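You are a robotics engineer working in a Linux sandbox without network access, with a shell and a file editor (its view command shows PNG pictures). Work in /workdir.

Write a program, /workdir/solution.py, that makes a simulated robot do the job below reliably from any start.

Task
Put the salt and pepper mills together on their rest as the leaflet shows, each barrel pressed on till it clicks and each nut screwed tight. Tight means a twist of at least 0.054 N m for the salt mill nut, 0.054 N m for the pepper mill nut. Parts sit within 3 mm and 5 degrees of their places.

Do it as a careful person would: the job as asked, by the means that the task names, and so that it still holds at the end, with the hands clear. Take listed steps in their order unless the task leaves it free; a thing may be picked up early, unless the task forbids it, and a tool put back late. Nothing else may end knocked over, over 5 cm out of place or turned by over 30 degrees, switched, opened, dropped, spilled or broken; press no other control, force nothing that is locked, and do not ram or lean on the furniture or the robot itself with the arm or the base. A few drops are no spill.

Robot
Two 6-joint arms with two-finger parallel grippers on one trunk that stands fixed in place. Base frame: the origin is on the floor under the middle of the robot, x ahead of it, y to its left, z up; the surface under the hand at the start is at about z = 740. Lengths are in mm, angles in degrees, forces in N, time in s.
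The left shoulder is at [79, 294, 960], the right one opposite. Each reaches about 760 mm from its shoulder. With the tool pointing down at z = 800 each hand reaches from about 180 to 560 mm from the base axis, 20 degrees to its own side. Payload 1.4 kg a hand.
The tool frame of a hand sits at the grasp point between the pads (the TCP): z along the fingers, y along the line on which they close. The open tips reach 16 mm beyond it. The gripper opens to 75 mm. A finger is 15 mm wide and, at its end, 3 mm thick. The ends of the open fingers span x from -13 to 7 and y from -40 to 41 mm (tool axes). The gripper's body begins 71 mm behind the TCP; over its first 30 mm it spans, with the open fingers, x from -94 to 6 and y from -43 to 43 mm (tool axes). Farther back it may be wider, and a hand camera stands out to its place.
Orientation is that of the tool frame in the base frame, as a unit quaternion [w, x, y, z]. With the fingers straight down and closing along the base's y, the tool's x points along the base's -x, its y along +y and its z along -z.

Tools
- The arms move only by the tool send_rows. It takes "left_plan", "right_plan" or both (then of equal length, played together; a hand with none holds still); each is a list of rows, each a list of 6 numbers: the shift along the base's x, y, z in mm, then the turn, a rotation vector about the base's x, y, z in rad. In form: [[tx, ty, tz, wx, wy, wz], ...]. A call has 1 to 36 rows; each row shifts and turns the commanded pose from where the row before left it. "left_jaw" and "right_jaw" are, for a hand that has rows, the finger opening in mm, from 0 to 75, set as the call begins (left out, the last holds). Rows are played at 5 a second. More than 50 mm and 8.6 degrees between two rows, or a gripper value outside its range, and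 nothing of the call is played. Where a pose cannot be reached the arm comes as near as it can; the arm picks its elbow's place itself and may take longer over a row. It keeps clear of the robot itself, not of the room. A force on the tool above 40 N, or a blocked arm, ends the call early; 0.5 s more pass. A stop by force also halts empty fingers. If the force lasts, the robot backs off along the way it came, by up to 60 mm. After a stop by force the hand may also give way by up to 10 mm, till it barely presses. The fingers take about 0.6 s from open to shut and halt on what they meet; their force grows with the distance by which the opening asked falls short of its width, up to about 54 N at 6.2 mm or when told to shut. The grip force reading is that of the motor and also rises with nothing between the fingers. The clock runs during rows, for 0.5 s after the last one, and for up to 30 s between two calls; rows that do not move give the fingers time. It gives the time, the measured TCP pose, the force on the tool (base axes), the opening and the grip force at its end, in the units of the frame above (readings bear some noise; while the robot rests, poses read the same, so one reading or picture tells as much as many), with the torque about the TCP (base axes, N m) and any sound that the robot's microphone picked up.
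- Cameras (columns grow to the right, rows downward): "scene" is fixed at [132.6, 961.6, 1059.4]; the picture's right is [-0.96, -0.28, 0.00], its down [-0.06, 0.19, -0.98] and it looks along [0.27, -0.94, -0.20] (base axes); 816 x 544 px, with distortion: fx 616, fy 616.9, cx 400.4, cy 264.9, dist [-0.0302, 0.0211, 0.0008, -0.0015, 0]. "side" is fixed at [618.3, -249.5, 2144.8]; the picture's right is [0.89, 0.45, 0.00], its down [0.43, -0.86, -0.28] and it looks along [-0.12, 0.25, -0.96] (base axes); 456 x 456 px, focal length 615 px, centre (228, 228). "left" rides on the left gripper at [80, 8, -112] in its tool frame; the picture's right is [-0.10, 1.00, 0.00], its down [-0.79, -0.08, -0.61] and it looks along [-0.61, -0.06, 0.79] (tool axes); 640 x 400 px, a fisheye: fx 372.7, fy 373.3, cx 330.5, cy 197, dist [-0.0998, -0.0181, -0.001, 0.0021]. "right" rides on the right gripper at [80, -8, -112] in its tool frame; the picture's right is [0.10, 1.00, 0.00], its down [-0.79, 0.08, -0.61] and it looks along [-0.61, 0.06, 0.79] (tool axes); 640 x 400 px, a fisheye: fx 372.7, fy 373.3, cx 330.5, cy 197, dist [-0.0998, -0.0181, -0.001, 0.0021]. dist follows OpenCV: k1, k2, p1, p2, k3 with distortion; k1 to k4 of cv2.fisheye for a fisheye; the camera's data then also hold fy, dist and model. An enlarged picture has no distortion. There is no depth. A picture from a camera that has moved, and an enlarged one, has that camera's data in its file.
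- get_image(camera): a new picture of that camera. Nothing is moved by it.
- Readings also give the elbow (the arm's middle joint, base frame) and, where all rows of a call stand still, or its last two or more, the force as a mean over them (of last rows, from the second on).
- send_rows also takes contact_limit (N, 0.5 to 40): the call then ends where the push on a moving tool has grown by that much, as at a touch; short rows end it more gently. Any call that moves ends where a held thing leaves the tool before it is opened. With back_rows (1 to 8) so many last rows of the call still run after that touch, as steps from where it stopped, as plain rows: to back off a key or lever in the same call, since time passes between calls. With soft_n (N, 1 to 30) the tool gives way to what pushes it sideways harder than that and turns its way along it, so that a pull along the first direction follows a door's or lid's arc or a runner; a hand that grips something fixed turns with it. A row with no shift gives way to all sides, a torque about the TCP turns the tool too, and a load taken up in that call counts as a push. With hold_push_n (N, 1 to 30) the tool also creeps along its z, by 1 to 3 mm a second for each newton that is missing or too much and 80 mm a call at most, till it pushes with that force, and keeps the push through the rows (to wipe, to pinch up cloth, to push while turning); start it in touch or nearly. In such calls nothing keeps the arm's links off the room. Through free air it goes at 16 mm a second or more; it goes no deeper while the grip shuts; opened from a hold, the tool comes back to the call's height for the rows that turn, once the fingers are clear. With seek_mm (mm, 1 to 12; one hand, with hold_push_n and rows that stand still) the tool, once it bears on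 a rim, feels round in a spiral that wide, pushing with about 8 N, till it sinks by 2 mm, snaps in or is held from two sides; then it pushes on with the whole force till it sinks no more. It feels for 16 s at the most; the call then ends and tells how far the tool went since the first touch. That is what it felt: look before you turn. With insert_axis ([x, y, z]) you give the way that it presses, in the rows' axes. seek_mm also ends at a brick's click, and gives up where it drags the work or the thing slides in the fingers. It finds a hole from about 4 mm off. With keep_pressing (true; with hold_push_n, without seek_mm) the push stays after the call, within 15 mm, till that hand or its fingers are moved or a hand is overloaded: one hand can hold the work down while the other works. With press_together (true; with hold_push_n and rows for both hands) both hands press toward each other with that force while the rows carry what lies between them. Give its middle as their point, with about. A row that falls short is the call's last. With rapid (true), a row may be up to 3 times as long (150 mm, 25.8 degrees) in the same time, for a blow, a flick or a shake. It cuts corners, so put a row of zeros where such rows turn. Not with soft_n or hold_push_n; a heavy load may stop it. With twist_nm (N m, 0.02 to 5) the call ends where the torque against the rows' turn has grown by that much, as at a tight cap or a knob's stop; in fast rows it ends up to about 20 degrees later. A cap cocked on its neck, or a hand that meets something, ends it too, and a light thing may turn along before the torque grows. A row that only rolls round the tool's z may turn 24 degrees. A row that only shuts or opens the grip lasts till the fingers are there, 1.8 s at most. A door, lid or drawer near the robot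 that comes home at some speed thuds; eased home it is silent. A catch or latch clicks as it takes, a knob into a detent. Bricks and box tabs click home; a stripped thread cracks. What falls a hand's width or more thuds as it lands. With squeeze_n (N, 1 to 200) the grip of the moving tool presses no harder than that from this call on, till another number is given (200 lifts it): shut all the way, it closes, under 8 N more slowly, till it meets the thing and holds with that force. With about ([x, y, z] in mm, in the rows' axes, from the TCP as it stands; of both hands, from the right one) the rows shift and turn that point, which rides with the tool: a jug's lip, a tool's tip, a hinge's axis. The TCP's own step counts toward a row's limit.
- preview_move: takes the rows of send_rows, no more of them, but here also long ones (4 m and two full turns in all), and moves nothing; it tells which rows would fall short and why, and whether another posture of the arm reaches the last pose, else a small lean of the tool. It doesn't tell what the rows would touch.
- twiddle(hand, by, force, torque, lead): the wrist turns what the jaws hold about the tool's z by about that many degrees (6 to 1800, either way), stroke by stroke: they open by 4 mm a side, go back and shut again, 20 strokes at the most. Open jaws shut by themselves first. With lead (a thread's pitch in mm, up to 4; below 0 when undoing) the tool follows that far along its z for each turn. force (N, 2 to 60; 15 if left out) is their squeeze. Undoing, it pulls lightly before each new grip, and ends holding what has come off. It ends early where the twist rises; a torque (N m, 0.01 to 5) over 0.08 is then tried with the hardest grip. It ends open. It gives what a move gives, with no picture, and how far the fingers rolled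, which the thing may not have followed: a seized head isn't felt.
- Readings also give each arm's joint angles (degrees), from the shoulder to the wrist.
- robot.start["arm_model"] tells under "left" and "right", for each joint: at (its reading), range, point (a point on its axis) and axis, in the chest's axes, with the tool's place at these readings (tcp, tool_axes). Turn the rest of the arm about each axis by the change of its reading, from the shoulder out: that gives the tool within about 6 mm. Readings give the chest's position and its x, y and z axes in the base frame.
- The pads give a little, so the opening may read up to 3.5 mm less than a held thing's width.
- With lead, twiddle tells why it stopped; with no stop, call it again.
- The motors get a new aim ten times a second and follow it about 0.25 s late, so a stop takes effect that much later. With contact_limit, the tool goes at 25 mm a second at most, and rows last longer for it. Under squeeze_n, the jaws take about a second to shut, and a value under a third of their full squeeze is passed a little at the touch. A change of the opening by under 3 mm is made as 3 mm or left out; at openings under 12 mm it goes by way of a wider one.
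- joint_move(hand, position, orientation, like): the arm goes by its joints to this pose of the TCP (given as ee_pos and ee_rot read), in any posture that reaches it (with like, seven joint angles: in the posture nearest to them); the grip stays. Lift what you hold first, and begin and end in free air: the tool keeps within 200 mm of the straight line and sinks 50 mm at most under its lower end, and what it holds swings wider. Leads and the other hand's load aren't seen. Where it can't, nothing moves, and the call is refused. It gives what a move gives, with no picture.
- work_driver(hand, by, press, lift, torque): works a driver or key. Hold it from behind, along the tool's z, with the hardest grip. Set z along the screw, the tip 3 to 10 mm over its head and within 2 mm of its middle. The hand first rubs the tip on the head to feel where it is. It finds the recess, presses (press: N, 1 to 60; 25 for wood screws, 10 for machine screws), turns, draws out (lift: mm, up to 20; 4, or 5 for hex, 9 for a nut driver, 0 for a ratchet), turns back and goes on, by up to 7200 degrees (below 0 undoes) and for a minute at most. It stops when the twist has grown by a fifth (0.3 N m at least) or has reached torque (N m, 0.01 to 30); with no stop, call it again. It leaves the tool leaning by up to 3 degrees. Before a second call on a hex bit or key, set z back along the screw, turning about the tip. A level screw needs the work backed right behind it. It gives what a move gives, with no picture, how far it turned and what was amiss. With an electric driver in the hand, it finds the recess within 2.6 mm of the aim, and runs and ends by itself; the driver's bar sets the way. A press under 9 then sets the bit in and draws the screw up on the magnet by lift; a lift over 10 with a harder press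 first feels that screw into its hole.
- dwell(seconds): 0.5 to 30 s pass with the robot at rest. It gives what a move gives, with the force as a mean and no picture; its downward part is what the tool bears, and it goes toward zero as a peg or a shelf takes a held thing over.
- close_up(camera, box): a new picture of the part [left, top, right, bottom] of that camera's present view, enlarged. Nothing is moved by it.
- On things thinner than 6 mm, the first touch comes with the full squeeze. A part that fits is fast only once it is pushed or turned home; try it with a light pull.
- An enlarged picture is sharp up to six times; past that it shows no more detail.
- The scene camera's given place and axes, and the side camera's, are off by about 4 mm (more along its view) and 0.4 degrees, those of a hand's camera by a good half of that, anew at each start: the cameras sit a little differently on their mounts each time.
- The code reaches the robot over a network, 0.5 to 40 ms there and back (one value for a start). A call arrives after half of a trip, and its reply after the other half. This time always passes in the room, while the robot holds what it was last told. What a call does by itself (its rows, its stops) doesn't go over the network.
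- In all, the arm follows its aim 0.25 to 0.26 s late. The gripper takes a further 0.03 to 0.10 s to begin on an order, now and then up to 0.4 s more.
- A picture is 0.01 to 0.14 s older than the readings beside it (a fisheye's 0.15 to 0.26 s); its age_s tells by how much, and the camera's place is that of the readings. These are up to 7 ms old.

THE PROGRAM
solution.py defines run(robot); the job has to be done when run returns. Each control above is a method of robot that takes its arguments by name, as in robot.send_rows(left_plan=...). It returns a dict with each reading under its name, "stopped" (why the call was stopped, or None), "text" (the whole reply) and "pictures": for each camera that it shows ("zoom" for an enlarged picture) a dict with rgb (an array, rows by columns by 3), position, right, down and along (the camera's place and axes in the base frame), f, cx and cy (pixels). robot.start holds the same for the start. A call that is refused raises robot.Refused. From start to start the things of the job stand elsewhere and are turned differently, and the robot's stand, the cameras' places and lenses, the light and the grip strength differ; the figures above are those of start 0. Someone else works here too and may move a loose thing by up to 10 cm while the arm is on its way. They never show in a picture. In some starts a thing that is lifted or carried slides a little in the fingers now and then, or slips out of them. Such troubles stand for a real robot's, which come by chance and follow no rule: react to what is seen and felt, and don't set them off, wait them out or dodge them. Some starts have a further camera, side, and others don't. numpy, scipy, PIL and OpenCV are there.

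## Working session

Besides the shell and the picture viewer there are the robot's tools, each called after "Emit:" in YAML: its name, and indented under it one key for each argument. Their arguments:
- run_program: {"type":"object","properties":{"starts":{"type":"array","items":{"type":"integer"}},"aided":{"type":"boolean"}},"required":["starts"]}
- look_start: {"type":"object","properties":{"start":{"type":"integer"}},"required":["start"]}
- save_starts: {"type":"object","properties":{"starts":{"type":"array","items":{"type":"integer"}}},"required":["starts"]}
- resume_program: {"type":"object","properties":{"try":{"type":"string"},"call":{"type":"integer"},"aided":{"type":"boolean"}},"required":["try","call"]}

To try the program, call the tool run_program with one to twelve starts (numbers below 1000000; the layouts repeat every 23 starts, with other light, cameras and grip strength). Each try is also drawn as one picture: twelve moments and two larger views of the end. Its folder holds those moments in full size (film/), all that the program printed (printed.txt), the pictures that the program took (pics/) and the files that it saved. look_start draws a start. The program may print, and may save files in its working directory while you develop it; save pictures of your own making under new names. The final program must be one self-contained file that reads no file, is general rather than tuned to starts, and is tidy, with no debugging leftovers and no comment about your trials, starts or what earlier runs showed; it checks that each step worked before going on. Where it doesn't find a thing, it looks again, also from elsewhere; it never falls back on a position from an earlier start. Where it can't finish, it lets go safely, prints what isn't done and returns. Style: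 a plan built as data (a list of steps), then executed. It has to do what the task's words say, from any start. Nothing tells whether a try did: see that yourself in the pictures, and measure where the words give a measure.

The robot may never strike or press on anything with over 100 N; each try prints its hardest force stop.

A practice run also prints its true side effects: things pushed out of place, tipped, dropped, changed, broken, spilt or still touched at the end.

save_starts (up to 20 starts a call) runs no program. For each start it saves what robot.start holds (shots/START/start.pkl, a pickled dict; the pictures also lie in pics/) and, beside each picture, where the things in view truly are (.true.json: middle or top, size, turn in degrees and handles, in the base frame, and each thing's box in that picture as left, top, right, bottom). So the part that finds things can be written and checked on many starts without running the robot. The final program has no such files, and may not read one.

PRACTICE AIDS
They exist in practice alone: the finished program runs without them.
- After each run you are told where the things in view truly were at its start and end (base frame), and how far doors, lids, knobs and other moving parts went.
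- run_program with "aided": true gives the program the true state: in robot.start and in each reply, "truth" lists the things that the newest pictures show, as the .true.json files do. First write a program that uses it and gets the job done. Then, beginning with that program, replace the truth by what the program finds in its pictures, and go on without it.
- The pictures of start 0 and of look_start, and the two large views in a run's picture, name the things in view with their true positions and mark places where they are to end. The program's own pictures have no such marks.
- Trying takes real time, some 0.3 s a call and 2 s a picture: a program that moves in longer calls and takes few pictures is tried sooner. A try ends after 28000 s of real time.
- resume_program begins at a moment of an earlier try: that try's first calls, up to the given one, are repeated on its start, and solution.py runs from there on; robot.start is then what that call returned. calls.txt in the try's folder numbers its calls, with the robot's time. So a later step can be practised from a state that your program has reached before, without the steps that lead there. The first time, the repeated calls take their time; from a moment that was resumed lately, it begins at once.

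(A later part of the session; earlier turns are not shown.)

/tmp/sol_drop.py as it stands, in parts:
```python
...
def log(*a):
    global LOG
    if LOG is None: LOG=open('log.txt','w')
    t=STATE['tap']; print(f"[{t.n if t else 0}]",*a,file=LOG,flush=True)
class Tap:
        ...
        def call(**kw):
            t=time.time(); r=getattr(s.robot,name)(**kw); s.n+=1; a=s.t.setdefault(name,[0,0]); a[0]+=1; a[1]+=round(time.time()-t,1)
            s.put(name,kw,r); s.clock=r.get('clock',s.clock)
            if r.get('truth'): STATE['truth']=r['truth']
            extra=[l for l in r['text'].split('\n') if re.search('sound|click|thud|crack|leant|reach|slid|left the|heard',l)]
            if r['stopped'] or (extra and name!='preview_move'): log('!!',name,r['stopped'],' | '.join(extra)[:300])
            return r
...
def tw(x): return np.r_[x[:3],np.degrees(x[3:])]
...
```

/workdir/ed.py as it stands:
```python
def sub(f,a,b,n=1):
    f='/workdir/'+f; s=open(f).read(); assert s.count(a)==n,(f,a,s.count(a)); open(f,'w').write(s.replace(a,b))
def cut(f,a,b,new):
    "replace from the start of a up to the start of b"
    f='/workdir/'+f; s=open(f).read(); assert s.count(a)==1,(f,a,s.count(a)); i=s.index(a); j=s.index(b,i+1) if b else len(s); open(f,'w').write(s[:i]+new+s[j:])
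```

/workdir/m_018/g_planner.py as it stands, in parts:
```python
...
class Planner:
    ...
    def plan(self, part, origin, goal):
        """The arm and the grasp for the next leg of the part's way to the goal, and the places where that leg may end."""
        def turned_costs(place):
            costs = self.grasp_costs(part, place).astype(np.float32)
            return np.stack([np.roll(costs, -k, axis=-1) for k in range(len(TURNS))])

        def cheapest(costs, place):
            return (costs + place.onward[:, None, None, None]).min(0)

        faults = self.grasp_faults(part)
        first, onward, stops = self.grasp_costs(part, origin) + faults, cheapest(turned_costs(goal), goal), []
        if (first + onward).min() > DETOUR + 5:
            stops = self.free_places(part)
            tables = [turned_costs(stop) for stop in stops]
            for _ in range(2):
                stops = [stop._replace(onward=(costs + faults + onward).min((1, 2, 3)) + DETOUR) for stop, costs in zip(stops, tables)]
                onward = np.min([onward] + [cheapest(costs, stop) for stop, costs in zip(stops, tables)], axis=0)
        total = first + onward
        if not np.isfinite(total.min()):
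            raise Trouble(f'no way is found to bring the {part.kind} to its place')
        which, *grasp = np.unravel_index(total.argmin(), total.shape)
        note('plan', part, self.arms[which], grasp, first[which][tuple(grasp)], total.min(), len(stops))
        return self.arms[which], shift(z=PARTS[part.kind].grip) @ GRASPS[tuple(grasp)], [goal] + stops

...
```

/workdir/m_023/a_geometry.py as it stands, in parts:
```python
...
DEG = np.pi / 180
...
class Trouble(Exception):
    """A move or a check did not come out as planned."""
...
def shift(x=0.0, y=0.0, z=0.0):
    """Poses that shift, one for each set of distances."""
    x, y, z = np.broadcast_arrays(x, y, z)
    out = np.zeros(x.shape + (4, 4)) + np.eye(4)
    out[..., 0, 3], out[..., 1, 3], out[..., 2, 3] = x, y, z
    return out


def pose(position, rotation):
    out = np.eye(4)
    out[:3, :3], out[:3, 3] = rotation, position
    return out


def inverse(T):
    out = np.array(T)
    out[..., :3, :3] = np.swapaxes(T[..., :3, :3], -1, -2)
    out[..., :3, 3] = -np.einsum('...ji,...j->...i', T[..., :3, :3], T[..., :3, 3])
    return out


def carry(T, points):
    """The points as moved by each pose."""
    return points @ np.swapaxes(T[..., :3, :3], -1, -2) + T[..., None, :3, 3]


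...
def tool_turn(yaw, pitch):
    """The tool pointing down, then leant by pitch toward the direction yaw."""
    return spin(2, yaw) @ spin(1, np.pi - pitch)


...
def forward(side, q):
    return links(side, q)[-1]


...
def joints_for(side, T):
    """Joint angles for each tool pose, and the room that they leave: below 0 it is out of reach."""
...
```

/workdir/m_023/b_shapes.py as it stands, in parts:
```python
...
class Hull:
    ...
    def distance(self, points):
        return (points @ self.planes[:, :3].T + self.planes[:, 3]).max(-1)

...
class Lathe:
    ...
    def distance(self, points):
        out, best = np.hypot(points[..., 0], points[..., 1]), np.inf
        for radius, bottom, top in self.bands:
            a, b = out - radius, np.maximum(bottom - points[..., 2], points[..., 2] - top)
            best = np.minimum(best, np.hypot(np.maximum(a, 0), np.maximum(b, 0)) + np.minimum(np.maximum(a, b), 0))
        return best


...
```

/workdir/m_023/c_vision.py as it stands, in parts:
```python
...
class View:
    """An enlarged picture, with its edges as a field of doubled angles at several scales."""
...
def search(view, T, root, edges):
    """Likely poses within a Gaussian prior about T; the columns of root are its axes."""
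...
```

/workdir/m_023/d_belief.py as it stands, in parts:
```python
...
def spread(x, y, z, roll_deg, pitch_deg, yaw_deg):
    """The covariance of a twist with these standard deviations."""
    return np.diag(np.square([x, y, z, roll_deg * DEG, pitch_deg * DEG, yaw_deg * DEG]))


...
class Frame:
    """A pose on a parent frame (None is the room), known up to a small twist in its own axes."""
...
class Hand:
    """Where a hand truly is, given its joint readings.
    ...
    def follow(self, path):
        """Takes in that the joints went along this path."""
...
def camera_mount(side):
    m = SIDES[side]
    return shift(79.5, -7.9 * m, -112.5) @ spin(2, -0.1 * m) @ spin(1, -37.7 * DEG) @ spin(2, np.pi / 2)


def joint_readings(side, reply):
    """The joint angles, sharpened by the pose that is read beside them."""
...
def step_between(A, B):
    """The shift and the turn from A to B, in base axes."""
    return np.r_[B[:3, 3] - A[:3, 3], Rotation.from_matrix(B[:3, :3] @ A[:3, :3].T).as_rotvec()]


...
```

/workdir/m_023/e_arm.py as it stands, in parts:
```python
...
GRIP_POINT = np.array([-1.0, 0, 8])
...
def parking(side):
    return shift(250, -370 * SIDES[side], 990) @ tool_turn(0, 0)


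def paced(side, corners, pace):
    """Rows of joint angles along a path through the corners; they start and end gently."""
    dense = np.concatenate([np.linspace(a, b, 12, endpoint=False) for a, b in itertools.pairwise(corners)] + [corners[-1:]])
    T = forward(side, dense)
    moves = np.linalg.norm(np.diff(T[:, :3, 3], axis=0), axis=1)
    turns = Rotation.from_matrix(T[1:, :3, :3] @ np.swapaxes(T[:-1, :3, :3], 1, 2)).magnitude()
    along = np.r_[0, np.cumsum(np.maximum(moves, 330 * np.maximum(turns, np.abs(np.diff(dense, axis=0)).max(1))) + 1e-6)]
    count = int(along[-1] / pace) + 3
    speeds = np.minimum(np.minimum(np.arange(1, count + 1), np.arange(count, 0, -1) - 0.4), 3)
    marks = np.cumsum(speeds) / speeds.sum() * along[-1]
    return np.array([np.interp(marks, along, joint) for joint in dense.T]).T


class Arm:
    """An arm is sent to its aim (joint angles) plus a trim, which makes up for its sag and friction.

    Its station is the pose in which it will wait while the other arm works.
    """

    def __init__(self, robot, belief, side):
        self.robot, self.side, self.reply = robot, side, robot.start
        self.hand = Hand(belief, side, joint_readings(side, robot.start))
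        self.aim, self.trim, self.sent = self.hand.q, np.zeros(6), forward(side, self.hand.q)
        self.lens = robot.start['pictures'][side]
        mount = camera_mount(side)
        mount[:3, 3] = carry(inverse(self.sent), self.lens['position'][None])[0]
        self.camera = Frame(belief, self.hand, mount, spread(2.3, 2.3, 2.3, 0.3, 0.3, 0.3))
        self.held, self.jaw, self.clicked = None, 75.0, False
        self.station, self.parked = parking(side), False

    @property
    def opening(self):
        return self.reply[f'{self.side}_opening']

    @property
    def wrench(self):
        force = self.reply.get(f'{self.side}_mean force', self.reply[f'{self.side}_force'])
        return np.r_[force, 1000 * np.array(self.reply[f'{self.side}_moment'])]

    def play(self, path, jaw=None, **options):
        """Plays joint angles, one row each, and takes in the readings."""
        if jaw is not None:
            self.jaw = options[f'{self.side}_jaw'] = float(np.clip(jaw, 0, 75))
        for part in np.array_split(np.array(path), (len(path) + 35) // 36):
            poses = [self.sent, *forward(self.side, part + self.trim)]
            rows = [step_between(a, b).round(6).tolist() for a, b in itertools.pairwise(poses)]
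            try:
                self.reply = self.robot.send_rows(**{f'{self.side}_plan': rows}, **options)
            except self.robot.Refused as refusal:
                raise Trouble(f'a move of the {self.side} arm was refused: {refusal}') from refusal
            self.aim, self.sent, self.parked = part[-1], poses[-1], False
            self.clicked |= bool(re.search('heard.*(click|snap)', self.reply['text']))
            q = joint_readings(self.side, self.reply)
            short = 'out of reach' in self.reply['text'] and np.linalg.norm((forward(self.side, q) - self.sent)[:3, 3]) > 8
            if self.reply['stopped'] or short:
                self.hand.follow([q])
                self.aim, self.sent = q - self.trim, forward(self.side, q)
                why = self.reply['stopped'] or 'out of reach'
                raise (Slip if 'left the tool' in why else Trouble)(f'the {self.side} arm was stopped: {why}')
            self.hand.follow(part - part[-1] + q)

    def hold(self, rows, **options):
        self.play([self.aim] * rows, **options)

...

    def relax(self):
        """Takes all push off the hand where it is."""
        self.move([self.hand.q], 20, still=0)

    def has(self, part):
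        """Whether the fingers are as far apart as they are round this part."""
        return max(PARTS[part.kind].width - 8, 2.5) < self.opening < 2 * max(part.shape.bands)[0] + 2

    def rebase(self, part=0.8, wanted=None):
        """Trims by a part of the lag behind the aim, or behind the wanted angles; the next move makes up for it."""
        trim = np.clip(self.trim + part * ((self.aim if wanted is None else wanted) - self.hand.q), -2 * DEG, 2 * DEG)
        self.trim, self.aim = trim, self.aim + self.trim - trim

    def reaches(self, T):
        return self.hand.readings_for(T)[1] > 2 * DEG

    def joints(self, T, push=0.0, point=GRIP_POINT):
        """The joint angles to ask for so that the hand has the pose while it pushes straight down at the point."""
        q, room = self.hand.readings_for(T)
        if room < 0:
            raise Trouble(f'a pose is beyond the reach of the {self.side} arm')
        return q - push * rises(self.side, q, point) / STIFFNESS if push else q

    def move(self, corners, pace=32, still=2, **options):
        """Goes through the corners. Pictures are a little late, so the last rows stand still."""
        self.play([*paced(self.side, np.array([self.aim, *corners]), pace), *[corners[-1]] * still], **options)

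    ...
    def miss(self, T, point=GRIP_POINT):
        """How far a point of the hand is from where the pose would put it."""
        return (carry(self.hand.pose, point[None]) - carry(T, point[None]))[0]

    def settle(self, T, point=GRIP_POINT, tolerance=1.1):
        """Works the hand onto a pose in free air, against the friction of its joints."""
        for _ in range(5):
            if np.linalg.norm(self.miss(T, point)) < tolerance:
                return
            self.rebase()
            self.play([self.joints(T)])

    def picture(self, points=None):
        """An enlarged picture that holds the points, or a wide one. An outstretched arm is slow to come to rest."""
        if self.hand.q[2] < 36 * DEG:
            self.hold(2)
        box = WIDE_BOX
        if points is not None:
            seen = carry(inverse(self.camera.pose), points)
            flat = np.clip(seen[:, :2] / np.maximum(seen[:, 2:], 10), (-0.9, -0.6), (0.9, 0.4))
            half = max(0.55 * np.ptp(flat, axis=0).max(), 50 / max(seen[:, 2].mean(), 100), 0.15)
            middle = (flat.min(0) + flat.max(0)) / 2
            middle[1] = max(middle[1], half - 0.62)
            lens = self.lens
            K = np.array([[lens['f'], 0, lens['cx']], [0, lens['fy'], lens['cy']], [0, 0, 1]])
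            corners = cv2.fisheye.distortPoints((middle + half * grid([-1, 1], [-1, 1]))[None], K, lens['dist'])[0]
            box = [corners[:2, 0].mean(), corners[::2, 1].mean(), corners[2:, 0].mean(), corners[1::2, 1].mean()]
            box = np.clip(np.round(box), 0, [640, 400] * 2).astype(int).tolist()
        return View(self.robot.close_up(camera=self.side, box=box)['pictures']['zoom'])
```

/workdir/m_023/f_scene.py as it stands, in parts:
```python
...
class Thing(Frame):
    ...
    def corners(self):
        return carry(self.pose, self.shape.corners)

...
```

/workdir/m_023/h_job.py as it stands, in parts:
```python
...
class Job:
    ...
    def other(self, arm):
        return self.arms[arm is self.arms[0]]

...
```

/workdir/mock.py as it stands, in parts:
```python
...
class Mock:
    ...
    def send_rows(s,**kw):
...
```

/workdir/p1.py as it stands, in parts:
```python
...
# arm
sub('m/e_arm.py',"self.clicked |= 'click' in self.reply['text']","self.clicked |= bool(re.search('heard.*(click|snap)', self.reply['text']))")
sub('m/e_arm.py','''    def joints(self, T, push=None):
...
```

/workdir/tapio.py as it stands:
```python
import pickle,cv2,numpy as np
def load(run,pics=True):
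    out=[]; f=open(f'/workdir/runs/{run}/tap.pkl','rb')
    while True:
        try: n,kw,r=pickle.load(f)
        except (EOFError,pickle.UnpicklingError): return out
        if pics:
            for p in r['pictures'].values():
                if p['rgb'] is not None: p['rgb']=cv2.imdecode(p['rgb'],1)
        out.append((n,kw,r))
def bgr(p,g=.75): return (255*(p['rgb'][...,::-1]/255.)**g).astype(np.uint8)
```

```bash
cd /workdir && cat build.py dev.py x5.py; cat ed.py mk.sh
```

```text
import sys,glob,re
# usage: build.py final | build.py driver.py LAST [run step]
src=''
for f in sorted(glob.glob('/workdir/m/[a-z]_*.py')):
    src+=re.sub(r'^from [a-z]_\w+ import \*\n','',open(f).read(),flags=re.M)
if sys.argv[1]=='final':
    src=re.sub(r'^ *note\(.*\)\n','',src,flags=re.M)
else:
    R=(sys.argv[3],int(sys.argv[4])) if len(sys.argv)>3 else None
    src+='\n'+open('/workdir/dev.py').read()+f'\nLAST={sys.argv[2]}\nRESUME={R!r}\n'+open('/workdir/'+sys.argv[1]).read()
    if R:
        import pickle; print('resume at call',pickle.load(open(f'/workdir/runs/{R[0]}/ck_{R[1]}.pkl','rb')))
open('/workdir/solution.py','w').write(src); compile(src,'solution.py','exec'); print(len(src.split('\n')),'lines')
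# ---- development harness (never part of the final program)
import pickle, time, sys, io, os, traceback
np.set_printoptions(precision=1,suppress=True,linewidth=220)
T0=time.time(); LOG=None; STATE=dict(view=None,n=0,im=None,tap=None)
def log(*a):
    global LOG
    if LOG is None: LOG=open('log.txt','w')
    t=STATE['tap']; print(f"[{t.n if t else 0}]",*a,file=LOG,flush=True)
class Tap:
    def __init__(s,robot,n=0):
        s.robot=robot; s.start=robot.start; s.Refused=robot.Refused; s.f=open('tap.pkl','wb'); s.n=n; s.t={}; STATE['tap']=s; s.clock=0
        s.put('start',{},robot.start)
    def put(s,name,kw,r):
        r=dict(r); r['pictures']={k:dict(v,rgb=None) for k,v in r.get('pictures',{}).items()}
        pickle.dump((name,kw,r),s.f); s.f.flush()
    def __getattr__(s,name):
        def call(**kw):
            t=time.time(); r=getattr(s.robot,name)(**kw); s.n+=1; a=s.t.setdefault(name,[0,0]); a[0]+=1; a[1]+=round(time.time()-t,1)
            s.put(name,kw,r); s.clock=r.get('clock',s.clock)
            if r.get('truth'): STATE['truth']=r['truth']
            extra=[l for l in r['text'].split('\n') if re.search('sound|click|thud|crack|leant|reach|slid|left the|heard',l)]
            if r['stopped'] or (extra and name!='preview_move'): log('!!',name,r['stopped'],' | '.join(extra)[:300])
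            return r
        return call
def canvas(view):
    if STATE['view'] is not view:
        STATE['view']=view; STATE['n']+=1; STATE['im']=(255*(view.rgb[...,::-1]/255.)**.7).astype(np.uint8).copy(); STATE['row']=0
    return STATE['im']
def draw(view,T,points,col,text=None):
    im=canvas(view)
    for u in view.project(carry(T,points)): im[max(0,min(639,int(u[1]+.5))):int(u[1]+2.5),max(0,int(u[0]+.5)):int(u[0]+2.5)]=col
    if text: STATE['row']+=1; cv2.putText(im,text,(4,640-20*STATE['row']+10),0,.65,(0,255,255),2)
    os.makedirs('v',exist_ok=True); cv2.imwrite(f"v/{STATE['n']:03d}.jpg",im,[cv2.IMWRITE_JPEG_QUALITY,85])
def tw(x): return np.r_[x[:3],np.degrees(x[3:])]
def truth(near,radius=45):
    t=STATE.get('truth') or []
    if isinstance(t,dict): t=t.get('things',[])
    return ' '.join(f"{x['name'].split()[-1]}({x['centre'][0]},{x['centre'][1]},{x['centre'][2]} y{x['yaw']} t{x['tilt']})" for x in t if 'centre' in x and np.hypot(*(np.array(x['centre'][:2])-near[:2]))<radius)
def note(tag,*a):
    if tag=='TROUBLE': STATE['troubles']=STATE.get('troubles',0)+1
    if tag=='observe':
        arm,view,thing,F,moved=a; d=step_between(thing.pose,arm.camera.pose@F.pose)
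        draw(view,F.pose,F.points,(0,255,0) if F.support>.3 else (0,0,255),f'{thing.kind} {F.support:.2f}')
        log(f"v{STATE['n']} {arm.side[0]} see {thing.kind} {F.support:.2f} s{F.surprise:.0f} n{len(F.points)} d{tw(d)[:5]}",'MOVED' if moved else '')
    elif tag=='key':
        view,thing,T,votes=a; draw(view,T,thing.shape.key_edges(inverse(T)[:3,3],thing.key).points,(255,0,255))
        v=np.roll(votes,-votes.argmax()); log(f"    key {thing.key/DEG:.1f} now {votes.argmax()*.5:.1f} peak {votes.max():.0f} next {v[16:-16].max():.0f} world {heading(thing.keyed_pose)/DEG:.1f}")
    elif tag=='inspect':
        hint,best,close=a; canvas(close); draw(close,np.eye(4),np.zeros((0,3)),0,f'hint {hint.kind} {hint.support:.2f}')
        log(f"v{STATE['n']} inspect {hint.kind} {hint.support:.2f} at {hint.pose[:2,3]} ->",[(b.kind,round(float(b.support),2),round(float(b.evidence),1)) for b in best[:3]])
    elif tag=='things':
        for t in sorted(a[0].scene.things,key=lambda t:t.kind): log('THING',t.kind,t.centre,f'key {heading(t.keyed_pose)/DEG:.0f} sup',np.round(t.supports,2).tolist(),f'tone {t.tone:.2f}',np.round(t.tones,2).tolist())
        for arm in a[0].arms: log(arm.side,*(arm.hand.errors/Hand.UNITS)[:2],arm.camera.local[:3,3])
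        cv2.imwrite('busy.png',cv2.resize(np.clip(a[0].scene.busy.reshape(66,-1)*2500,0,255).astype(np.uint8)[::-1,::-1],None,fx=5,fy=5,interpolation=0))
    elif tag=='plan':
        part,arm,g,c1,c=a; log(f'PLAN {part.kind} at {part.centre} {arm.side} pitch {PITCHES[tuple(g)]/DEG:.0f} bearing {BEARINGS[tuple(g)]/DEG:.0f} pick {c1:.1f} total {c:.1f}')
    elif tag=='grip':
        arm,part=a; log('grip',part.kind,arm.opening,'force',arm.wrench[:3],'pads on part',carry(inverse(part.pose)@arm.hand.pose,GRIP_POINT[None])[0])
    elif tag=='lower':
        arm,h,T,push=a; log(f'  lower {h:.1f} p{push:.0f} miss',arm.miss(T,arm.held.local[:3,3]),'F',arm.wrench[:3])
    elif tag=='line_up':
        arm,T,part=a; log('line_up miss',arm.miss(T,part.local[:3,3]),'turn',tw(step_between(T,arm.hand.pose))[3:])
    elif tag=='wiggle': log('  wiggle',f'{a[1]:.1f} -> {a[2]:.1f}',a[0].wrench[:3])
    elif tag=='stroke': c=a[0]; log(f'STROKE hold {c[0].side} pitch {np.degrees(np.arccos(-c[1][2,2])):.0f} turn pitch {np.degrees(np.arccos(-c[3][2,2])):.0f} angle {c[4]/DEG:.0f} merit {a[1]:.0f}')
    elif tag=='watch':
        idle,cost,T,point,arm=a; s1=point-(T@idle.camera.local)[:3,3]; s2=point-arm.camera.pose[:3,3]
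        log(f'WATCH cost {cost:.1f} dist {np.linalg.norm(s1):.0f} from vertical {np.degrees(np.arccos(-unit(s1)[2])):.0f} own {np.degrees(np.arccos(-unit(s2)[2])):.0f} apart {np.degrees(np.arccos(unit(s1)@unit(s2))):.0f}')
    elif tag=='step':
        job,step,tries=a; k=PLAN.index(step)
        if not tries: checkpoint(job,k)
        if not tries or STATE.get('k')!=k: log('=====',k,step.words,f'clock {STATE["tap"].clock:.0f} real {time.time()-T0:.0f} cpu {time.process_time():.0f}')
        STATE['k']=k
        if time.time()-T0>STATE.get('limit',1e9): raise Hopeless('time is up')
    elif tag=='met': log('met',a[1])
    elif tag=='seated':
        job,mill,part=a; log('SEATED',mill.name,part.kind,tw(to_twist(inverse(job.seat_pose(mill,part.kind))@part.pose))[:3],f'tilt {tilt(part.pose)/DEG:.1f}','TRUE',truth(part.centre))
    else: log(tag,*a)
class Pk(pickle.Pickler):
    def persistent_id(s,o):
        if isinstance(o,Tap): return ('tap',)
        if isinstance(o,type) and globals().get(o.__name__) is o and o.__name__ in ('Job','Mill','Scene','Belief','Thing','Frame','Hand','Arm','Planner','Place'): return ('cls',o.__name__)
        if isinstance(o,(Hull,Lathe)): return ('shape',[k for k,v in SHAPES.items() if v is o][0])
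class Un(pickle.Unpickler):
    def persistent_load(s,p): return STATE['tap'] if p[0]=='tap' else globals()[p[1]] if p[0]=='cls' else SHAPES[p[1]]
def checkpoint(job,name):
    for arm in job.arms: arm.reply=dict(arm.reply,pictures={})
    with open(f'ck_{name}.pkl','wb') as f: pickle.dump(STATE['tap'].n,f); Pk(f).dump(job)
def restore(robot,path):
    f=open(path,'rb'); n=pickle.load(f); Tap(robot,n); job=Un(f).load()
    return job
def run(robot):
    STATE['limit']=LAST
    if RESUME: job=restore(robot,f'/workdir/runs/{RESUME[0]}/ck_{RESUME[1]}.pkl')
    else: job=Job(Tap(robot))
    try:
        reason=job.work(PLAN)
        log('END',reason); print('FAIL' if reason else 'DONE',STATE['k'],reason)
        if reason: STATE['limit']=1e9; job.work(PLAN[-1:])
    except Exception as e:
        log(traceback.format_exc()[-1200:]); print('CRASH',STATE['k'],repr(e))
    print(f'real {time.time()-T0:.0f}',STATE['tap'].n,'calls; troubles',STATE.get('troubles',0))
def sub(f,a,b,n=1):
    f='/workdir/'+f; s=open(f).read(); assert s.count(a)==n,(f,a,s.count(a)); open(f,'w').write(s.replace(a,b))
def cut(f,a,b,new):
    "replace from the start of a up to the start of b"
    f='/workdir/'+f; s=open(f).read(); assert s.count(a)==1,(f,a,s.count(a)); i=s.index(a); j=s.index(b,i+1) if b else len(s); open(f,'w').write(s[:i]+new+s[j:])
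#!/bin/bash
(OMP_NUM_THREADS=1 python3 mock.py ${1:-0,1,2,3,4,5,6,7,8,9,10,11} > /tmp/a.txt 2>&1 &  OMP_NUM_THREADS=1 python3 mock.py ${2:-12,13,14,15,16,17,18,19,20,21,22} > /tmp/b.txt 2>&1; wait); cat /tmp/a.txt /tmp/b.txt | python3 -c "
import sys,re
for l in sys.stdin:
    l=re.sub(r' \w+:[lr]-?\d+/[0-6](?!\d)(?! STOP)','',l.rstrip()); l=re.sub(r'(<<[^>]*>>)(.*?\1)+',r'\1*',l); l=re.sub(r' w\d,\d+',str(),l); print(l[:330])"
```

```bash
cd /workdir && cat mock.py t_drop.py lay.py; cat tr.sh lg.sh lr.sh; cat /tmp/q.py /tmp/q2.py
```

```text
# kinematic dry run of the plan on the true layouts: no pictures, no contacts
import sys,os,pickle,time,numpy as np
from replay import module
from lay import things
m=module(os.environ.get('SOL','/workdir/solution.py'))
from scipy.spatial.transform import Rotation
class Mock:
    class Refused(Exception): pass
    def __init__(s,st):
        s.start=pickle.load(open(f'/workdir/shots/{st}/start.pkl','rb')); s.r=dict(s.start,stopped=None,text='heard: snap',pictures={}); s.rows=0; s.calls=0
        s.T={side:m.forward(side,m.joint_readings(side,s.start)) for side in m.SIDES}; s.width=20
    def send_rows(s,**kw):
        s.calls+=1
        for side in m.SIDES:
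            if f'{side}_plan' not in kw: continue
            k=3 if kw.get('rapid') else 1
            for row in kw[f'{side}_plan']:
                s.rows+=1
                if np.linalg.norm(row[:3])>50*k or np.linalg.norm(row[3:])>.15*k: raise s.Refused(str(row))
                s.T[side]=m.pose(s.T[side][:3,3]+row[:3],Rotation.from_rotvec(row[3:]).as_matrix()@s.T[side][:3,:3])
            T=s.T[side]; q,room=m.joints_for(side,T)
            s.r=dict(s.r); s.r[f'{side}_joint angles']=np.insert(np.degrees(q),2,0); s.r[f'{side}_ee_pos']=T[:3,3]; s.r[f'{side}_ee_rot']=np.roll(Rotation.from_matrix(T[:3,:3]).as_quat(),1)
            if f'{side}_jaw' in kw: s.r[f'{side}_opening']=kw[f'{side}_jaw'] or (51 if getattr(s,'wide',0)==side and kw['squeeze_n']==32 else s.width)
            if f'{side}_jaw' in kw: s.r[f'{side}_moment']=[0,0,0.2*(kw[f'{side}_jaw']==0)]
        return s.r
def setup(st,quiet=True):
    robot=Mock(st); job=m.Job(robot); sc=job.scene; T=things(st); rng=np.random.default_rng(st)
    sc.look=lambda arm,*t,**k:[True]*len(t)
    for t in T:
        kind=t['name'].split()[-1]
        if kind not in m.SHAPES: continue
        c=t['centre']; P=m.shift(c[0],c[1],740)@m.spin(2,np.radians(t['yaw']))@m.SHAPES[kind].restings[kind=='barrel']
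        if kind=='shaft': P=m.shift(c[0],c[1],753)
        x=sc.add(kind,None,P,m.lying(P,1,1),m.lying(P,8,6)); x.tones=[(float('salt' in t['name']),1)]
    a,b=[x.pose[:3,3] for x in sc.of_kind('shaft')]
    h=sc.add('holder',None,m.shift(*((a+b)/2-[0,0,13]))@m.spin(2,np.arctan2(*(a-b)[1::-1])),m.spread(1,1,1,1,1,1),m.spread(1,1,1,1,1,1))
    for x in sc.of_kind('shaft'): x.hang_on(h)
    for kind in m.PARTS:
        while len(sc.of_kind(kind))<2:
            p=np.r_[rng.uniform(300,650),rng.uniform(-350,350),740]
            if np.linalg.norm(m.skins(sc.things)[:,:2]-p[:2],axis=1).min()>50:
                x=sc.add(kind,None,m.shift(*p)@m.SHAPES[kind].restings[kind=='barrel'],m.spread(1,1,1,1,1,1),m.spread(1,1,1,1,1,1)); x.tones=[(0.5,1)]
    sc.busy[:]=0; job.planner.take_stock(); sc.sorting=False
    g=m.Job.grip
    def grip(arm,part): robot.width=m.PARTS[part.kind].width-1; g(job,arm,part)
    job.grip=grip
    return robot,job
if __name__=='__main__':
    for st in map(int,sys.argv[1].split(',')):
        robot,job=setup(st); out=[]; t0=time.time()
        def note(tag,*a):
            if tag=='plan': out.append(f'{a[0].kind[:3]}:{a[1].side[0]}{m.PITCHES[tuple(a[2])]/m.DEG:.0f}/{a[4]:.0f}')
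            if tag=='place' and not a[1]: out.append('STOP')
            if tag=='stroke': c=a[0]; out.append(f'[hold {c[0].side[0]}{np.degrees(np.arccos(-c[1][2,2])):.0f} turn {np.degrees(np.arccos(-c[3][2,2])):.0f} {c[4]/m.DEG:.0f} m{a[1]:.0f}]')
            if tag=='watch':
                idle,cost,T,point,arm=a; s1=point-(T@idle.camera.local)[:3,3]; s2=point-arm.camera.pose[:3,3]; out.append(f'w{cost:.0f},{np.degrees(np.arccos(m.unit(s1)@m.unit(s2))):.0f}')
            if tag=='step' and 'press' in a[1].words: robot.width=50
            if tag=='step' and ('screw' in a[1].words or 'tighten' in a[1].words): robot.width=19
            if tag=='stroke' and a[0][4]<1.1 and not m.STATE.get('x'): robot.wide=a[0][0].side
            if tag=='turned':
                for mill in job.mills.values():
                    if 'nut' in mill.parts and not mill.snug: mill.parts['nut'].local[2,3]-=1
            if tag=='seated': robot.wide=None
            if tag=='TROUBLE':
                out.append(f'<<{a[0]}>>')
                if len(sys.argv)>2: import traceback; traceback.print_exc()
        m.note=note; m.experiment=lambda *a:None
        r=job.work(m.PLAN[3:])
        if r: out.append('FAIL '+r)
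        print(st,f'{time.time()-t0:.0f}s {robot.calls}c',' '.join(out),flush=True)
# every kind in every resting pose at random places: can the planner bring it to the mill?
import sys,numpy as np,time
from mock import *
for st in map(int,sys.argv[1].split(',')):
    robot,job=setup(st); rng=np.random.default_rng(st+int(sys.argv[2])); out=[]; t0=time.time(); ev=[]
    def note(tag,*a):
        if tag=='place' and not a[1]: ev.append('S')
        if tag=='step' and 'press' in a[1].words: robot.width=50
        if tag=='TROUBLE': ev.append(f'<{str(a[0])[:14]}>')
    m.note=note
    for step in m.PLAN[3:]:
        if not step.arguments: break
        if len(step.arguments)<2:
            if 'press' in step.words: job.work([step])
            continue
        mill,kind=step.arguments; part=job.choose_part(job.mills[mill],kind); R=part.shape.restings
        R=[T for T in R if not(kind=='shaft' and abs(T[2,2])>.5)]
        others=m.skins(t for t in job.scene.things if t is not part); r=R[rng.integers(kind not in('shaft','barrel'),len(R))]
        while True:
            P=m.shift(*part.centre[:2]+rng.normal(0,45,2),740)@m.spin(2,rng.uniform(0,7))@r@m.spin(2,rng.uniform(0,7))
            if m.cdist(m.carry(P,part.shape.skin),others).min()>6 and 200<P[0,3]<720: break
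        part.reset(None,P,m.lying(P,1,1)); ev.clear()
        why=job.work([step]); e=''.join(ev)
        if why or '<' in e or e.count('S')>2: out.append(f"{kind}@{part.shape.restings and P[0,3]:.0f},{P[1,3]:.0f} t{np.degrees(m.tilt(P)):.0f} b{np.degrees(np.arctan2(P[1,2],P[0,2])):.0f} {e[:36]}"+(' FAIL' if why else '')+';')
        if why:
            for arm in job.arms: arm.held=None
            if part not in job.scene.things: job.scene.add(kind,None,P,m.lying(P,1,1),m.lying(P,1,1))
            job.seat(job.mills[mill],part)
    print(st,f'{time.time()-t0:.0f}s',' '.join(out),flush=True)
import json,numpy as np,sys,pickle
sys.path.insert(0,'src')
from k0 import *
def things(st):
    out={}
    for cam in ('side','scene','left','right'):
        try: tr=json.load(open(f'shots/{st}/pics/000_{cam}.true.json'))['things']
        except Exception as e: continue
        for t in tr: out[(t['name'],round(t['centre'][0]),round(t['centre'][1]))]=t
    return list(out.values())
if __name__=='__main__':
  for st in range(23):
    T=things(st); s=''
    for t in sorted(T,key=lambda t:t['name'].split()[-1]):
        c=t['centre']; n=t['name'].split(); nm=(n[0][0] if n[0] in('salt','pepper') else '')+n[-1][:3]
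        s+=f" {nm}({c[0]:.0f},{c[1]:.0f}"+(f",{t['yaw']:.0f}" if n[-1] in('rest','barrel') else '')+')'
    print(st,len(T),s)
#!/bin/bash
# tr.sh RUN : troubles of all starts
for d in /workdir/runs/$1_start*; do awk -v s=${d##*start} '/=====/{k=$3} /TROUBLE|thud|crack|Traceback|END [a-z]/{sub(/TROUBLE /,""); l=substr($0,index($0,"]")+2); if(l!=p) print "s" s, "k" k, substr($0,1,'${2:-130}'); p=l}' $d/log.txt; done
#!/bin/bash
# lg.sh run step [max lines]
sed -n "/===== $2 /,\$p" /workdir/runs/$1/log.txt | grep -v "^  File\|^    [a-z~^]\|^     *[~^]" | cut -c1-140 | grep -v "${4:-zzzz}" | head -${3:-100}
#!/bin/bash
# lr.sh run from to [exclude]
awk -F'[][]' -v a=$2 -v b=$3 '$2>=a && $2<=b' /workdir/runs/$1/log.txt | grep -v "${4:-zzzz}" | sed -E 's/ +/ /g; s/\[ /[/g' | cut -c1-${5:-150}
import sys; sys.path.insert(0,'/workdir')
import tapio, numpy as np
np.set_printoptions(precision=1,suppress=True,linewidth=200)
L=tapio.load(sys.argv[1],False)
for k in map(int,sys.argv[2].split(',')):
    n,kw,r=L[k]
    print(k,n,{a:(b if 'plan' not in a else len(b)) for a,b in kw.items()})
    print(r['text'][:int(sys.argv[3]) if len(sys.argv)>3 else 1500])
import sys; sys.path.insert(0,'/workdir')
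import tapio, numpy as np
np.set_printoptions(precision=1,suppress=True,linewidth=200)
L=tapio.load(sys.argv[1],False); side=sys.argv[4]
for k in range(int(sys.argv[2]),int(sys.argv[3])+1):
    n,kw,r=L[k]
    print(k,n[:5],{a:(b if 'plan' not in a else len(b)) for a,b in kw.items() if a!='box'},r.get('clock'),r.get(side+'_ee_pos'),r.get(side+'_joint angles'),r.get(side+'_opening'),r.get(side+'_force'))
```

```bash
cd /workdir && grep -h "reach" runs/023_start*/log.txt | cut -c1-330 | head -30; cat cmdp.py
```

```text
[826] !! send_rows None right hand out of reach, approached as far as the arm can: row 8 (row 8: the arm would meet the other arm; short by 1.0 mm and 5.0 degrees) | the right forearm leant on something, up to 7 N
[826] TROUBLE the right arm was stopped: out of reach
[829] !! send_rows None right hand out of reach, approached as far as the arm can: row 2 (row 2: the arm would meet the other arm; short by 4.0 mm and 0.0 degrees) | the right forearm leant on something, up to 5 N
[829] TROUBLE the right arm was stopped: out of reach
[832] !! send_rows None right hand out of reach, approached as far as the arm can: row 2 (row 2: the arm would meet the other arm; short by 4.0 mm and 0.0 degrees) | the right forearm leant on something, up to 5 N
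[832] TROUBLE the right arm was stopped: out of reach
[835] !! send_rows None right hand out of reach, approached as far as the arm can: row 2 (row 2: the arm would meet the other arm; short by 5.0 mm and 0.0 degrees) | the right forearm leant on something, up to 4 N
[835] TROUBLE the right arm was stopped: out of reach
[838] !! send_rows None right hand out of reach, approached as far as the arm can: row 2 (row 2: the arm would meet the other arm; short by 4.0 mm and 0.0 degrees) | the right forearm leant on something, up to 4 N
[838] TROUBLE the right arm was stopped: out of reach
[841] !! send_rows None right hand out of reach, approached as far as the arm can: row 2 (row 2: the arm would meet the other arm; short by 5.0 mm and 0.0 degrees) | the right forearm leant on something, up to 5 N
[841] TROUBLE the right arm was stopped: out of reach
[844] !! send_rows None right hand out of reach, approached as far as the arm can: row 2 (row 2: the arm would meet the other arm; short by 5.0 mm and 0.0 degrees) | the right forearm leant on something, up to 4 N
[844] TROUBLE the right arm was stopped: out of reach
[847] !! send_rows None right hand out of reach, approached as far as the arm can: row 2 (row 2: the arm would meet the other arm; short by 5.0 mm and 0.0 degrees) | the right forearm leant on something, up to 4 N
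[847] TROUBLE the right arm was stopped: out of reach
[850] !! send_rows None right hand out of reach, approached as far as the arm can: row 2 (row 2: the arm would meet the other arm; short by 5.0 mm and 0.0 degrees) | the right forearm leant on something, up to 4 N
[850] TROUBLE the right arm was stopped: out of reach
[853] !! send_rows None right hand out of reach, approached as far as the arm can: row 2 (row 2: the arm would meet the other arm; short by 5.0 mm and 0.0 degrees) | the right forearm leant on something, up to 4 N
[853] TROUBLE the right arm was stopped: out of reach
[853] END the right arm was stopped: out of reach
[1197] TROUBLE a pose is beyond the reach of the left arm
[198] TROUBLE a pose is beyond the reach of the right arm
[200] TROUBLE a pose is beyond the reach of the right arm
[204] TROUBLE a pose is beyond the reach of the right arm
[208] TROUBLE a pose is beyond the reach of the right arm
[210] TROUBLE a pose is beyond the reach of the right arm
[214] TROUBLE a pose is beyond the reach of the right arm
[218] TROUBLE a pose is beyond the reach of the right arm
[220] TROUBLE a pose is beyond the reach of the right arm
# commanded vs measured pose: cmdp.py RUN FROM TO SIDE
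import sys; sys.path.insert(0,'/workdir')
import tapio, numpy as np
from scipy.spatial.transform import Rotation as R
np.set_printoptions(precision=1,suppress=True,linewidth=200)
L=tapio.load(sys.argv[1],False); side=sys.argv[4]
def meas(r): return np.array(r[side+'_ee_pos']),R.from_quat(np.roll(r[side+'_ee_rot'],-1))
p,q=meas(L[0][2])
for k,(n,kw,r) in enumerate(L):
    if side+'_plan' not in kw: continue
    for row in kw[side+'_plan']: p=p+row[:3]; q=R.from_rotvec(row[3:])*q
    mp,mq=meas(r)
    if int(sys.argv[2])<=k<=int(sys.argv[3]): print(k,len(kw[side+'_plan']),'cmd',p,'lag',mp-p,np.degrees((mq*q.inv()).as_rotvec()),'F',r[side+'_force'],r[side+'_opening'],r['stopped'] or '')
    if r['stopped']: p,q=mp,mq
```

```bash
cd /workdir && cat > x6.py <<'EOF'
def run(robot):
    robot=Tap(robot); job=Job(robot); arm=job.arms[0]
    def show(tag):
        r=arm.reply; T=forward(arm.side,joint_readings(arm.side,r)); log(tag,'clock',r['clock'],'pos',T[:3,3],'lag',tw(step_between(arm.sent,T)))
    def resync(like=True):
        r=arm.reply; s=arm.side
        kw=dict(hand=s,position=list(map(float,r[f'{s}_ee_pos'])),orientation=list(map(float,r[f'{s}_ee_rot'])))
        if like: kw['like']=list(map(float,r[f'{s}_joint angles']))
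        T=forward(s,joint_readings(s,r))
        try:
            arm.reply=robot.joint_move(**kw); log(arm.reply['text'][:700])
        except robot.Refused as e: log('REFUSED',e)
        arm.sent=T; arm.aim=joints_for(s,T)[0]; arm.hand.follow([joint_readings(s,arm.reply)]); show('resync')
    home=shift(380,-200,900)@tool_turn(0,0.2)
    arm.move([arm.joints(home)]); show('home')
    resync(); arm.move([arm.joints(home)]); show('home')
    for rows in ([[25,0,0,0,0,0]]*16,[[-25,0,-8,0,0,0]]*11):
        arm.reply=robot.send_rows(right_plan=rows); log(arm.reply['text'][:500])
        for row in rows: arm.sent=shift(*row[:3])@arm.sent
        show('out')
        log(robot.preview_move(right_plan=[[0,0,0,0,0,0]])['text'][:600])
        resync(); arm.move([arm.joints(home)]); show('home')
    low=shift(400,-200,765)@tool_turn(0,0.2)
    arm.move([arm.joints(shift(z=80)@low)]); arm.hold(3,jaw=30); show('low'); resync(); log(arm.opening)
    arm.move([arm.joints(shift(300,-120,900)@tool_turn(1.2,1.5))]); show('side'); resync(); resync(False)
EOF
python3 build.py x6.py 9000
```

```text
2525 lines
```

Emit:
run_program:
  starts: [0]

```text
start 0: the program crashed; ended at 22 s after 14 calls; force stops 0; side effects: none; picture: runs/024_start0/film.png
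truly, at the start (base frame, mm): mill rest middle [354.0, 15.0, 750.0], turned -165.0 degrees; salt mill foot middle [583.0, -258.0, 754.0], turned -120.0 degrees; salt mill shaft middle [590.0, -157.0, 828.0], turned -90.0 degrees; salt burr ring middle [470.0, 184.0, 751.0], turned 86.0 degrees; spacer sleeve middle [567.0, -7.0, 751.0], turned 97.0 degrees; guide collar middle [751.0, -186.0, 749.0], turned 84.0 degrees; salt mill head middle [519.0, 86.0, 758.0], turned 162.0 degrees; pepper mill foot middle [566.0, 411.0, 754.0], turned -169.0 degrees; pepper mill shaft middle [589.0, -93.0, 828.0], turned -65.0 degrees; pepper burr ring middle [722.0, -90.0, 751.0], turned 174.0 degrees; spacer sleeve middle [620.0, 149.0, 751.0], turned -43.0 degrees; guide collar middle [600.0, 79.0, 749.0], turned -129.0 degrees; pepper mill head middle [248.0, 246.0, 758.0], turned 40.0 degrees; salt mill barrel middle [510.0, 293.0, 766.0], turned -31.0 degrees; salt mill nut middle [377.0, -98.0, 749.0], turned -57.0 degrees; pepper mill barrel middle [457.0, -206.0, 766.0], turned -91.0 degrees
truly, at the end (base frame, mm): mill rest middle [354.0, 15.0, 750.0], turned -165.0 degrees; salt mill foot middle [583.0, -258.0, 754.0], turned -120.0 degrees; salt mill shaft middle [590.0, -157.0, 828.0], turned -90.0 degrees; salt burr ring middle [470.0, 184.0, 751.0], turned 86.0 degrees; spacer sleeve middle [567.0, -7.0, 751.0], turned 97.0 degrees; guide collar middle [751.0, -186.0, 749.0], turned 84.0 degrees; salt mill head middle [519.0, 86.0, 758.0], turned 162.0 degrees; pepper mill foot middle [566.0, 411.0, 754.0], turned -169.0 degrees; pepper mill shaft middle [589.0, -93.0, 828.0], turned -65.0 degrees; pepper burr ring middle [722.0, -90.0, 751.0], turned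 174.0 degrees; spacer sleeve middle [620.0, 149.0, 751.0], turned -43.0 degrees; guide collar middle [600.0, 79.0, 749.0], turned -129.0 degrees; pepper mill head middle [248.0, 246.0, 758.0], turned 40.0 degrees; salt mill barrel middle [510.0, 293.0, 766.0], turned -31.0 degrees; salt mill nut middle [377.0, -98.0, 749.0], turned -57.0 degrees; pepper mill barrel middle [457.0, -206.0, 766.0], turned -91.0 degrees
Traceback (most recent call last):
  File "solution.py", line 2524, in run
    arm.move([arm.joints(shift(300,-120,900)@tool_turn(1.2,1.5))]); show('side'); resync(); resync(False)
              ~~~~~~~~~~^^^^^^^^^^^^^^^^^^^^^^^^^^^^^^^^^^^^^^^^
  File "solution.py", line 1016, in joints
    raise Trouble(f'a pose is beyond the reach of the {self.side} arm')
<run_path>.Trouble: a pose is beyond the reach of the right arm
```

```bash
cd /workdir && cut -c1-260 runs/024_start0/log.txt | grep -v "^left\|^chest\|elbow\|^right_moment\|^right_grip"
```

```text
[1] home clock 2.4 pos [ 380.5 -197.6  905.3] lag [-1.   1.8  2.3  0.3  0.2 -0.1]
[2] clock: 3.1
right_ee_pos: [380.3, -197.3, 905.5]
right_ee_rot: [0.099, 0.001, 0.995, 0.004]
right_force: [0.3, 0.3, -0.5]
right_opening: 75.1
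right_joint angles: [17.0, 14.9, 0.0, 103.8, 50.2, 92.9, 16.8]
[2] resync clock 3.1 pos [ 380.4 -197.4  905.5] lag [-0.1  0.3  0.2  0.  -0.   0. ]
[3] home clock 4.6 pos [ 381.6 -199.   904. ] lag [ 0.   1.   1.   0.1 -0.1  0. ]
[4] !! send_rows None right hand out of reach, approached as far as the arm can: row 8 (row 8: joint 4 at its end (1 is at the shoulder); short by 24.0 mm and 0.0 degrees)
[4] clock: 6.8
right_ee_pos: [551.7, -202.0, 897.3]
right_ee_rot: [0.087, 0.001, 0.996, -0.004]
right_force: [-0.4, 0.1, 0.5]
right_opening: 75.1
right_joint angles: [11.1, 68.
[4] out clock 6.8 pos [ 551.7 -202.   897.2] lag [-230.    -2.1   -5.8   -0.6    1.5   -0.1]
[5] every row is in reach
[6] clock: 7.6
right_ee_pos: [554.3, -200.7, 903.8]
right_ee_rot: [0.099, 0.0, 0.995, -0.003]
right_force: [0.0, 0.0, 0.7]
right_opening: 75.1
right_joint angles: [11.2, 67.4, 0.0, 16.3, 85.3, 92.4, 11.0]
[6] resync clock 7.6 pos [ 554.4 -200.7  903.8] lag [ 2.7  1.3  6.6  0.2 -1.3  0.1]
[7] home clock 12.1 pos [ 381.6 -200.4  900.9] lag [-0.2 -0.2 -2.1 -0.   0.6  0. ]
[8] !! send_rows None right hand out of reach, approached as far as the arm can: row 9 (row 9: the arm would meet the robot's body; short by 20.0 mm and 0.0 degrees)
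[8] clock: 14.4
right_ee_pos: [177.1, -198.8, 837.2]
right_ee_rot: [0.098, 0.0, 0.995, 0.003]
right_force: [0.4, -0.2, -0.7]
right_opening: 75.1
right_joint angles: [38.1, -19.3,
[8] out clock 14.4 pos [ 177.2 -198.9  837.2] lag [70.5  1.3 22.2  0.1  0.3  0.2]
[9] every row is in reach
[10] clock: 15.2
right_ee_pos: [177.2, -198.8, 837.2]
right_ee_rot: [0.098, 0.001, 0.995, 0.003]
right_force: [-0.3, -0.1, 0.2]
right_opening: 75.1
right_joint angles: [38.1, -19.3, 0.0, 153.3, 36.9, 96.7, 37.6]
[10] resync clock 15.2 pos [ 177.2 -198.8  837.2] lag [ 0.   0.1  0.   0.   0.  -0.1]
[11] home clock 18.3 pos [ 381.3 -199.   902.5] lag [-0.  -0.3 -0.5 -0.   0.  -0.2]
[13] low clock 21.6 pos [ 402.  -199.1  848. ] lag [ 0.4  1.   0.   0.2 -0.1  0. ]
[14] clock: 22.3
right_ee_pos: [401.9, -199.1, 848.0]
right_ee_rot: [0.102, 0.0, 0.995, 0.003]
right_force: [1.2, -0.6, 0.6]
right_opening: 30.2
right_joint angles: [15.9, 23.2, 0.0, 106.5, 39.0, 92.9, 15.7]
[14] resync clock 22.3 pos [ 401.9 -199.   848. ] lag [-0.1  0.1 -0.  -0.   0.   0.1]
[14] 30.2
```

```bash
cd /workdir
python3 - <<'EOF'
from ed import *
f='m/e_arm.py'
cut(f,'def paced(side, corners, pace):','class Arm:','''def joint_path(side, corners):
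    """How far along a path through these joint angles each of them lies, and a function that gives the angles at any distance."""
    dense = np.concatenate([np.linspace(a, b, 12, endpoint=False) for a, b in itertools.pairwise(corners)] + [corners[-1:]])
    T = forward(side, dense)
    moves = np.linalg.norm(np.diff(T[:, :3, 3], axis=0), axis=1)
    turns = Rotation.from_matrix(T[1:, :3, :3] @ np.swapaxes(T[:-1, :3, :3], 1, 2)).magnitude()
    along = np.r_[0, np.cumsum(np.maximum(moves, 330 * np.maximum(turns, np.abs(np.diff(dense, axis=0)).max(1))) + 1e-6)]
    return along[::12], lambda marks: np.transpose([np.interp(marks, along, joint) for joint in dense.T])


def crowded_ends(length, count):
    """Distances from 0 to the length that lie closest together at both ends."""
    return length * (1 - np.cos(np.linspace(0, np.pi, count))) / 2


def paced(side, corners, pace):
    """Rows of joint angles along a path through the corners. They keep to the pace at each corner, and change it gently."""
    along, angles_at = joint_path(side, corners)
    marks = crowded_ends(along[-1], 150)
    limits = np.r_[0, np.interp(marks[1:-1], along, np.broadcast_to(pace, len(along))), 0]
    speeds = np.sqrt((limits ** 2 + 0.65 * np.max(pace) * np.abs(marks[:, None] - marks)).min(1))
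    times = np.r_[0, np.cumsum(2 * np.diff(marks) / (speeds[1:] + speeds[:-1]))]
    return angles_at(np.interp(np.linspace(0, times[-1], max(3, int(times[-1]) + 2))[1:], times, marks))


''')
cut(f,'class Arm:','    @property\n    def opening','''class Arm:
    """An arm is sent to its aim (joint angles) plus a trim, which makes up for its sag and friction.

    Its stations are the poses that it will take, which the other arm has to keep clear of.
    """

    def __init__(self, robot, belief, side):
        self.robot, self.side, self.reply, self.other = robot, side, robot.start, None
        self.hand = Hand(belief, side, joint_readings(side, robot.start))
        self.aim, self.trim, self.sent = self.hand.q, np.zeros(6), forward(side, self.hand.q)
        self.lens = robot.start['pictures'][side]
        self.eye = carry(inverse(self.sent), self.lens['position'][None])
        mount = pose(self.eye[0], camera_mount(side)[:3, :3])
        self.camera = Frame(belief, self.hand, mount, spread(2.3, 2.3, 2.3, 0.3, 0.3, 0.3))
        self.held, self.jaw, self.clicked = None, 75.0, False
        self.stations, self.parked = [parking(side)], False

''')
cut(f,'    def play(self','    def hold(self','''    def read(self, reply):
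        """Takes in the readings of an arm that was at rest, or was stopped."""
        self.reply, q = reply, joint_readings(self.side, reply)
        if np.abs(q - self.hand.q).max() > 0.04 * DEG:
            self.hand.follow([q])

    def play(self, path, jaw=None, **options):
        """Plays joint angles, one row each, and takes in the readings."""
        if jaw is not None:
            self.jaw = options[f'{self.side}_jaw'] = float(np.clip(jaw, 0, 75))
        for part in np.array_split(np.array(path), (len(path) + 35) // 36):
            poses = [self.sent, *forward(self.side, part + self.trim)]
            rows = [step_between(a, b).round(6).tolist() for a, b in itertools.pairwise(poses)]
            try:
                self.reply = self.robot.send_rows(**{f'{self.side}_plan': rows}, **options)
            except self.robot.Refused as refusal:
                raise Trouble(f'a move of the {self.side} arm was refused: {refusal}') from refusal
            self.aim, self.sent, self.parked = part[-1], poses[-1], False
            self.clicked |= bool(re.search('heard.*(click|snap)', self.reply['text']))
            self.other.read(self.reply)
            if self.reply['stopped'] or 'out of reach' in self.reply['text']:
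                self.fell_short()
            else:
                self.hand.follow(part - part[-1] + joint_readings(self.side, self.reply))

    def fell_short(self):
        """After a move that ended early, the pose that is read becomes the commanded one. Only a small shortfall is no trouble."""
        side, reply = self.side, self.reply
        self.read(reply)
        short = step_between(self.sent, forward(side, self.hand.q))
        self.aim, self.trim, self.sent = self.hand.q, np.zeros(6), forward(side, self.hand.q)
        if reply['stopped']:
            raise (Slip if 'left the tool' in reply['stopped'] else Trouble)(f"the {side} arm was stopped: {reply['stopped']}")
        position, orientation, like = (np.array(reply[f'{side}_{name}']).tolist() for name in ('ee_pos', 'ee_rot', 'joint angles'))
        with suppress(self.robot.Refused):
            self.read(self.robot.joint_move(hand=side, position=position, orientation=orientation, like=like))
        if np.linalg.norm(short[:3]) > 8 or np.linalg.norm(short[3:]) > 4 * DEG:
            raise Trouble(f'a pose was out of the reach of the {side} arm')

''')
cut(f,'    def relax(self):','    def has(self','''    def relax(self, still=0, **options):
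        """Takes all push off the hand where it is."""
        self.drop_trim()
        self.move([self.hand.q], 20, still, **options)

    def shut(self, squeeze):
        self.relax(4, jaw=0, squeeze_n=squeeze)

''')
sub(f,'''    def reaches(self, T):''','''    def drop_trim(self):
        self.aim, self.trim = self.aim + self.trim, np.zeros(6)

    def reaches(self, T):''')
cut(f,'    def settle(self','    def picture(self','''    def settle(self, T, point=GRIP_POINT, tolerance=1.1):
        """Works the hand onto a pose in free air, against the friction of its joints. It gives up where it rests on something."""
        for _ in range(5):
            if np.linalg.norm(self.miss(T, point)) < tolerance or self.wrench[2] > 5:
                return
            self.rebase()
            self.play([self.joints(T)])

''')
sub(f,'''        return View(self.robot.close_up(camera=self.side, box=box)['pictures']['zoom'])''','''        for _ in range(2):
            picture = self.robot.close_up(camera=self.side, box=box)['pictures']['zoom']
            if np.linalg.norm(carry(forward(self.side, self.hand.q), self.eye) - picture['position']) < 2:
                break
            self.hold(2)
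        return View(picture)''')
EOF
grep -h "cpu" runs/023_start*/log.txt | grep "===== 2[56]" | head
```

```text
[853] ===== 26 take the hands away clock 1091 real 1936 cpu 109
[1290] ===== 25 look the mills over clock 2111 real 3607 cpu 171
[1296] ===== 26 take the hands away clock 2122 real 3615 cpu 172
[1588] ===== 25 look the mills over clock 2546 real 5644 cpu 186
[1596] ===== 26 take the hands away clock 2563 real 5658 cpu 187
[1450] ===== 25 look the mills over clock 2216 real 3484 cpu 171
[1456] ===== 26 take the hands away clock 2227 real 3493 cpu 172
[224] ===== 26 take the hands away clock 294 real 684 cpu 60
[231] ===== 26 take the hands away clock 303 real 689 cpu 57
[1586] ===== 26 take the hands away clock 2449 real 3958 cpu 333
```

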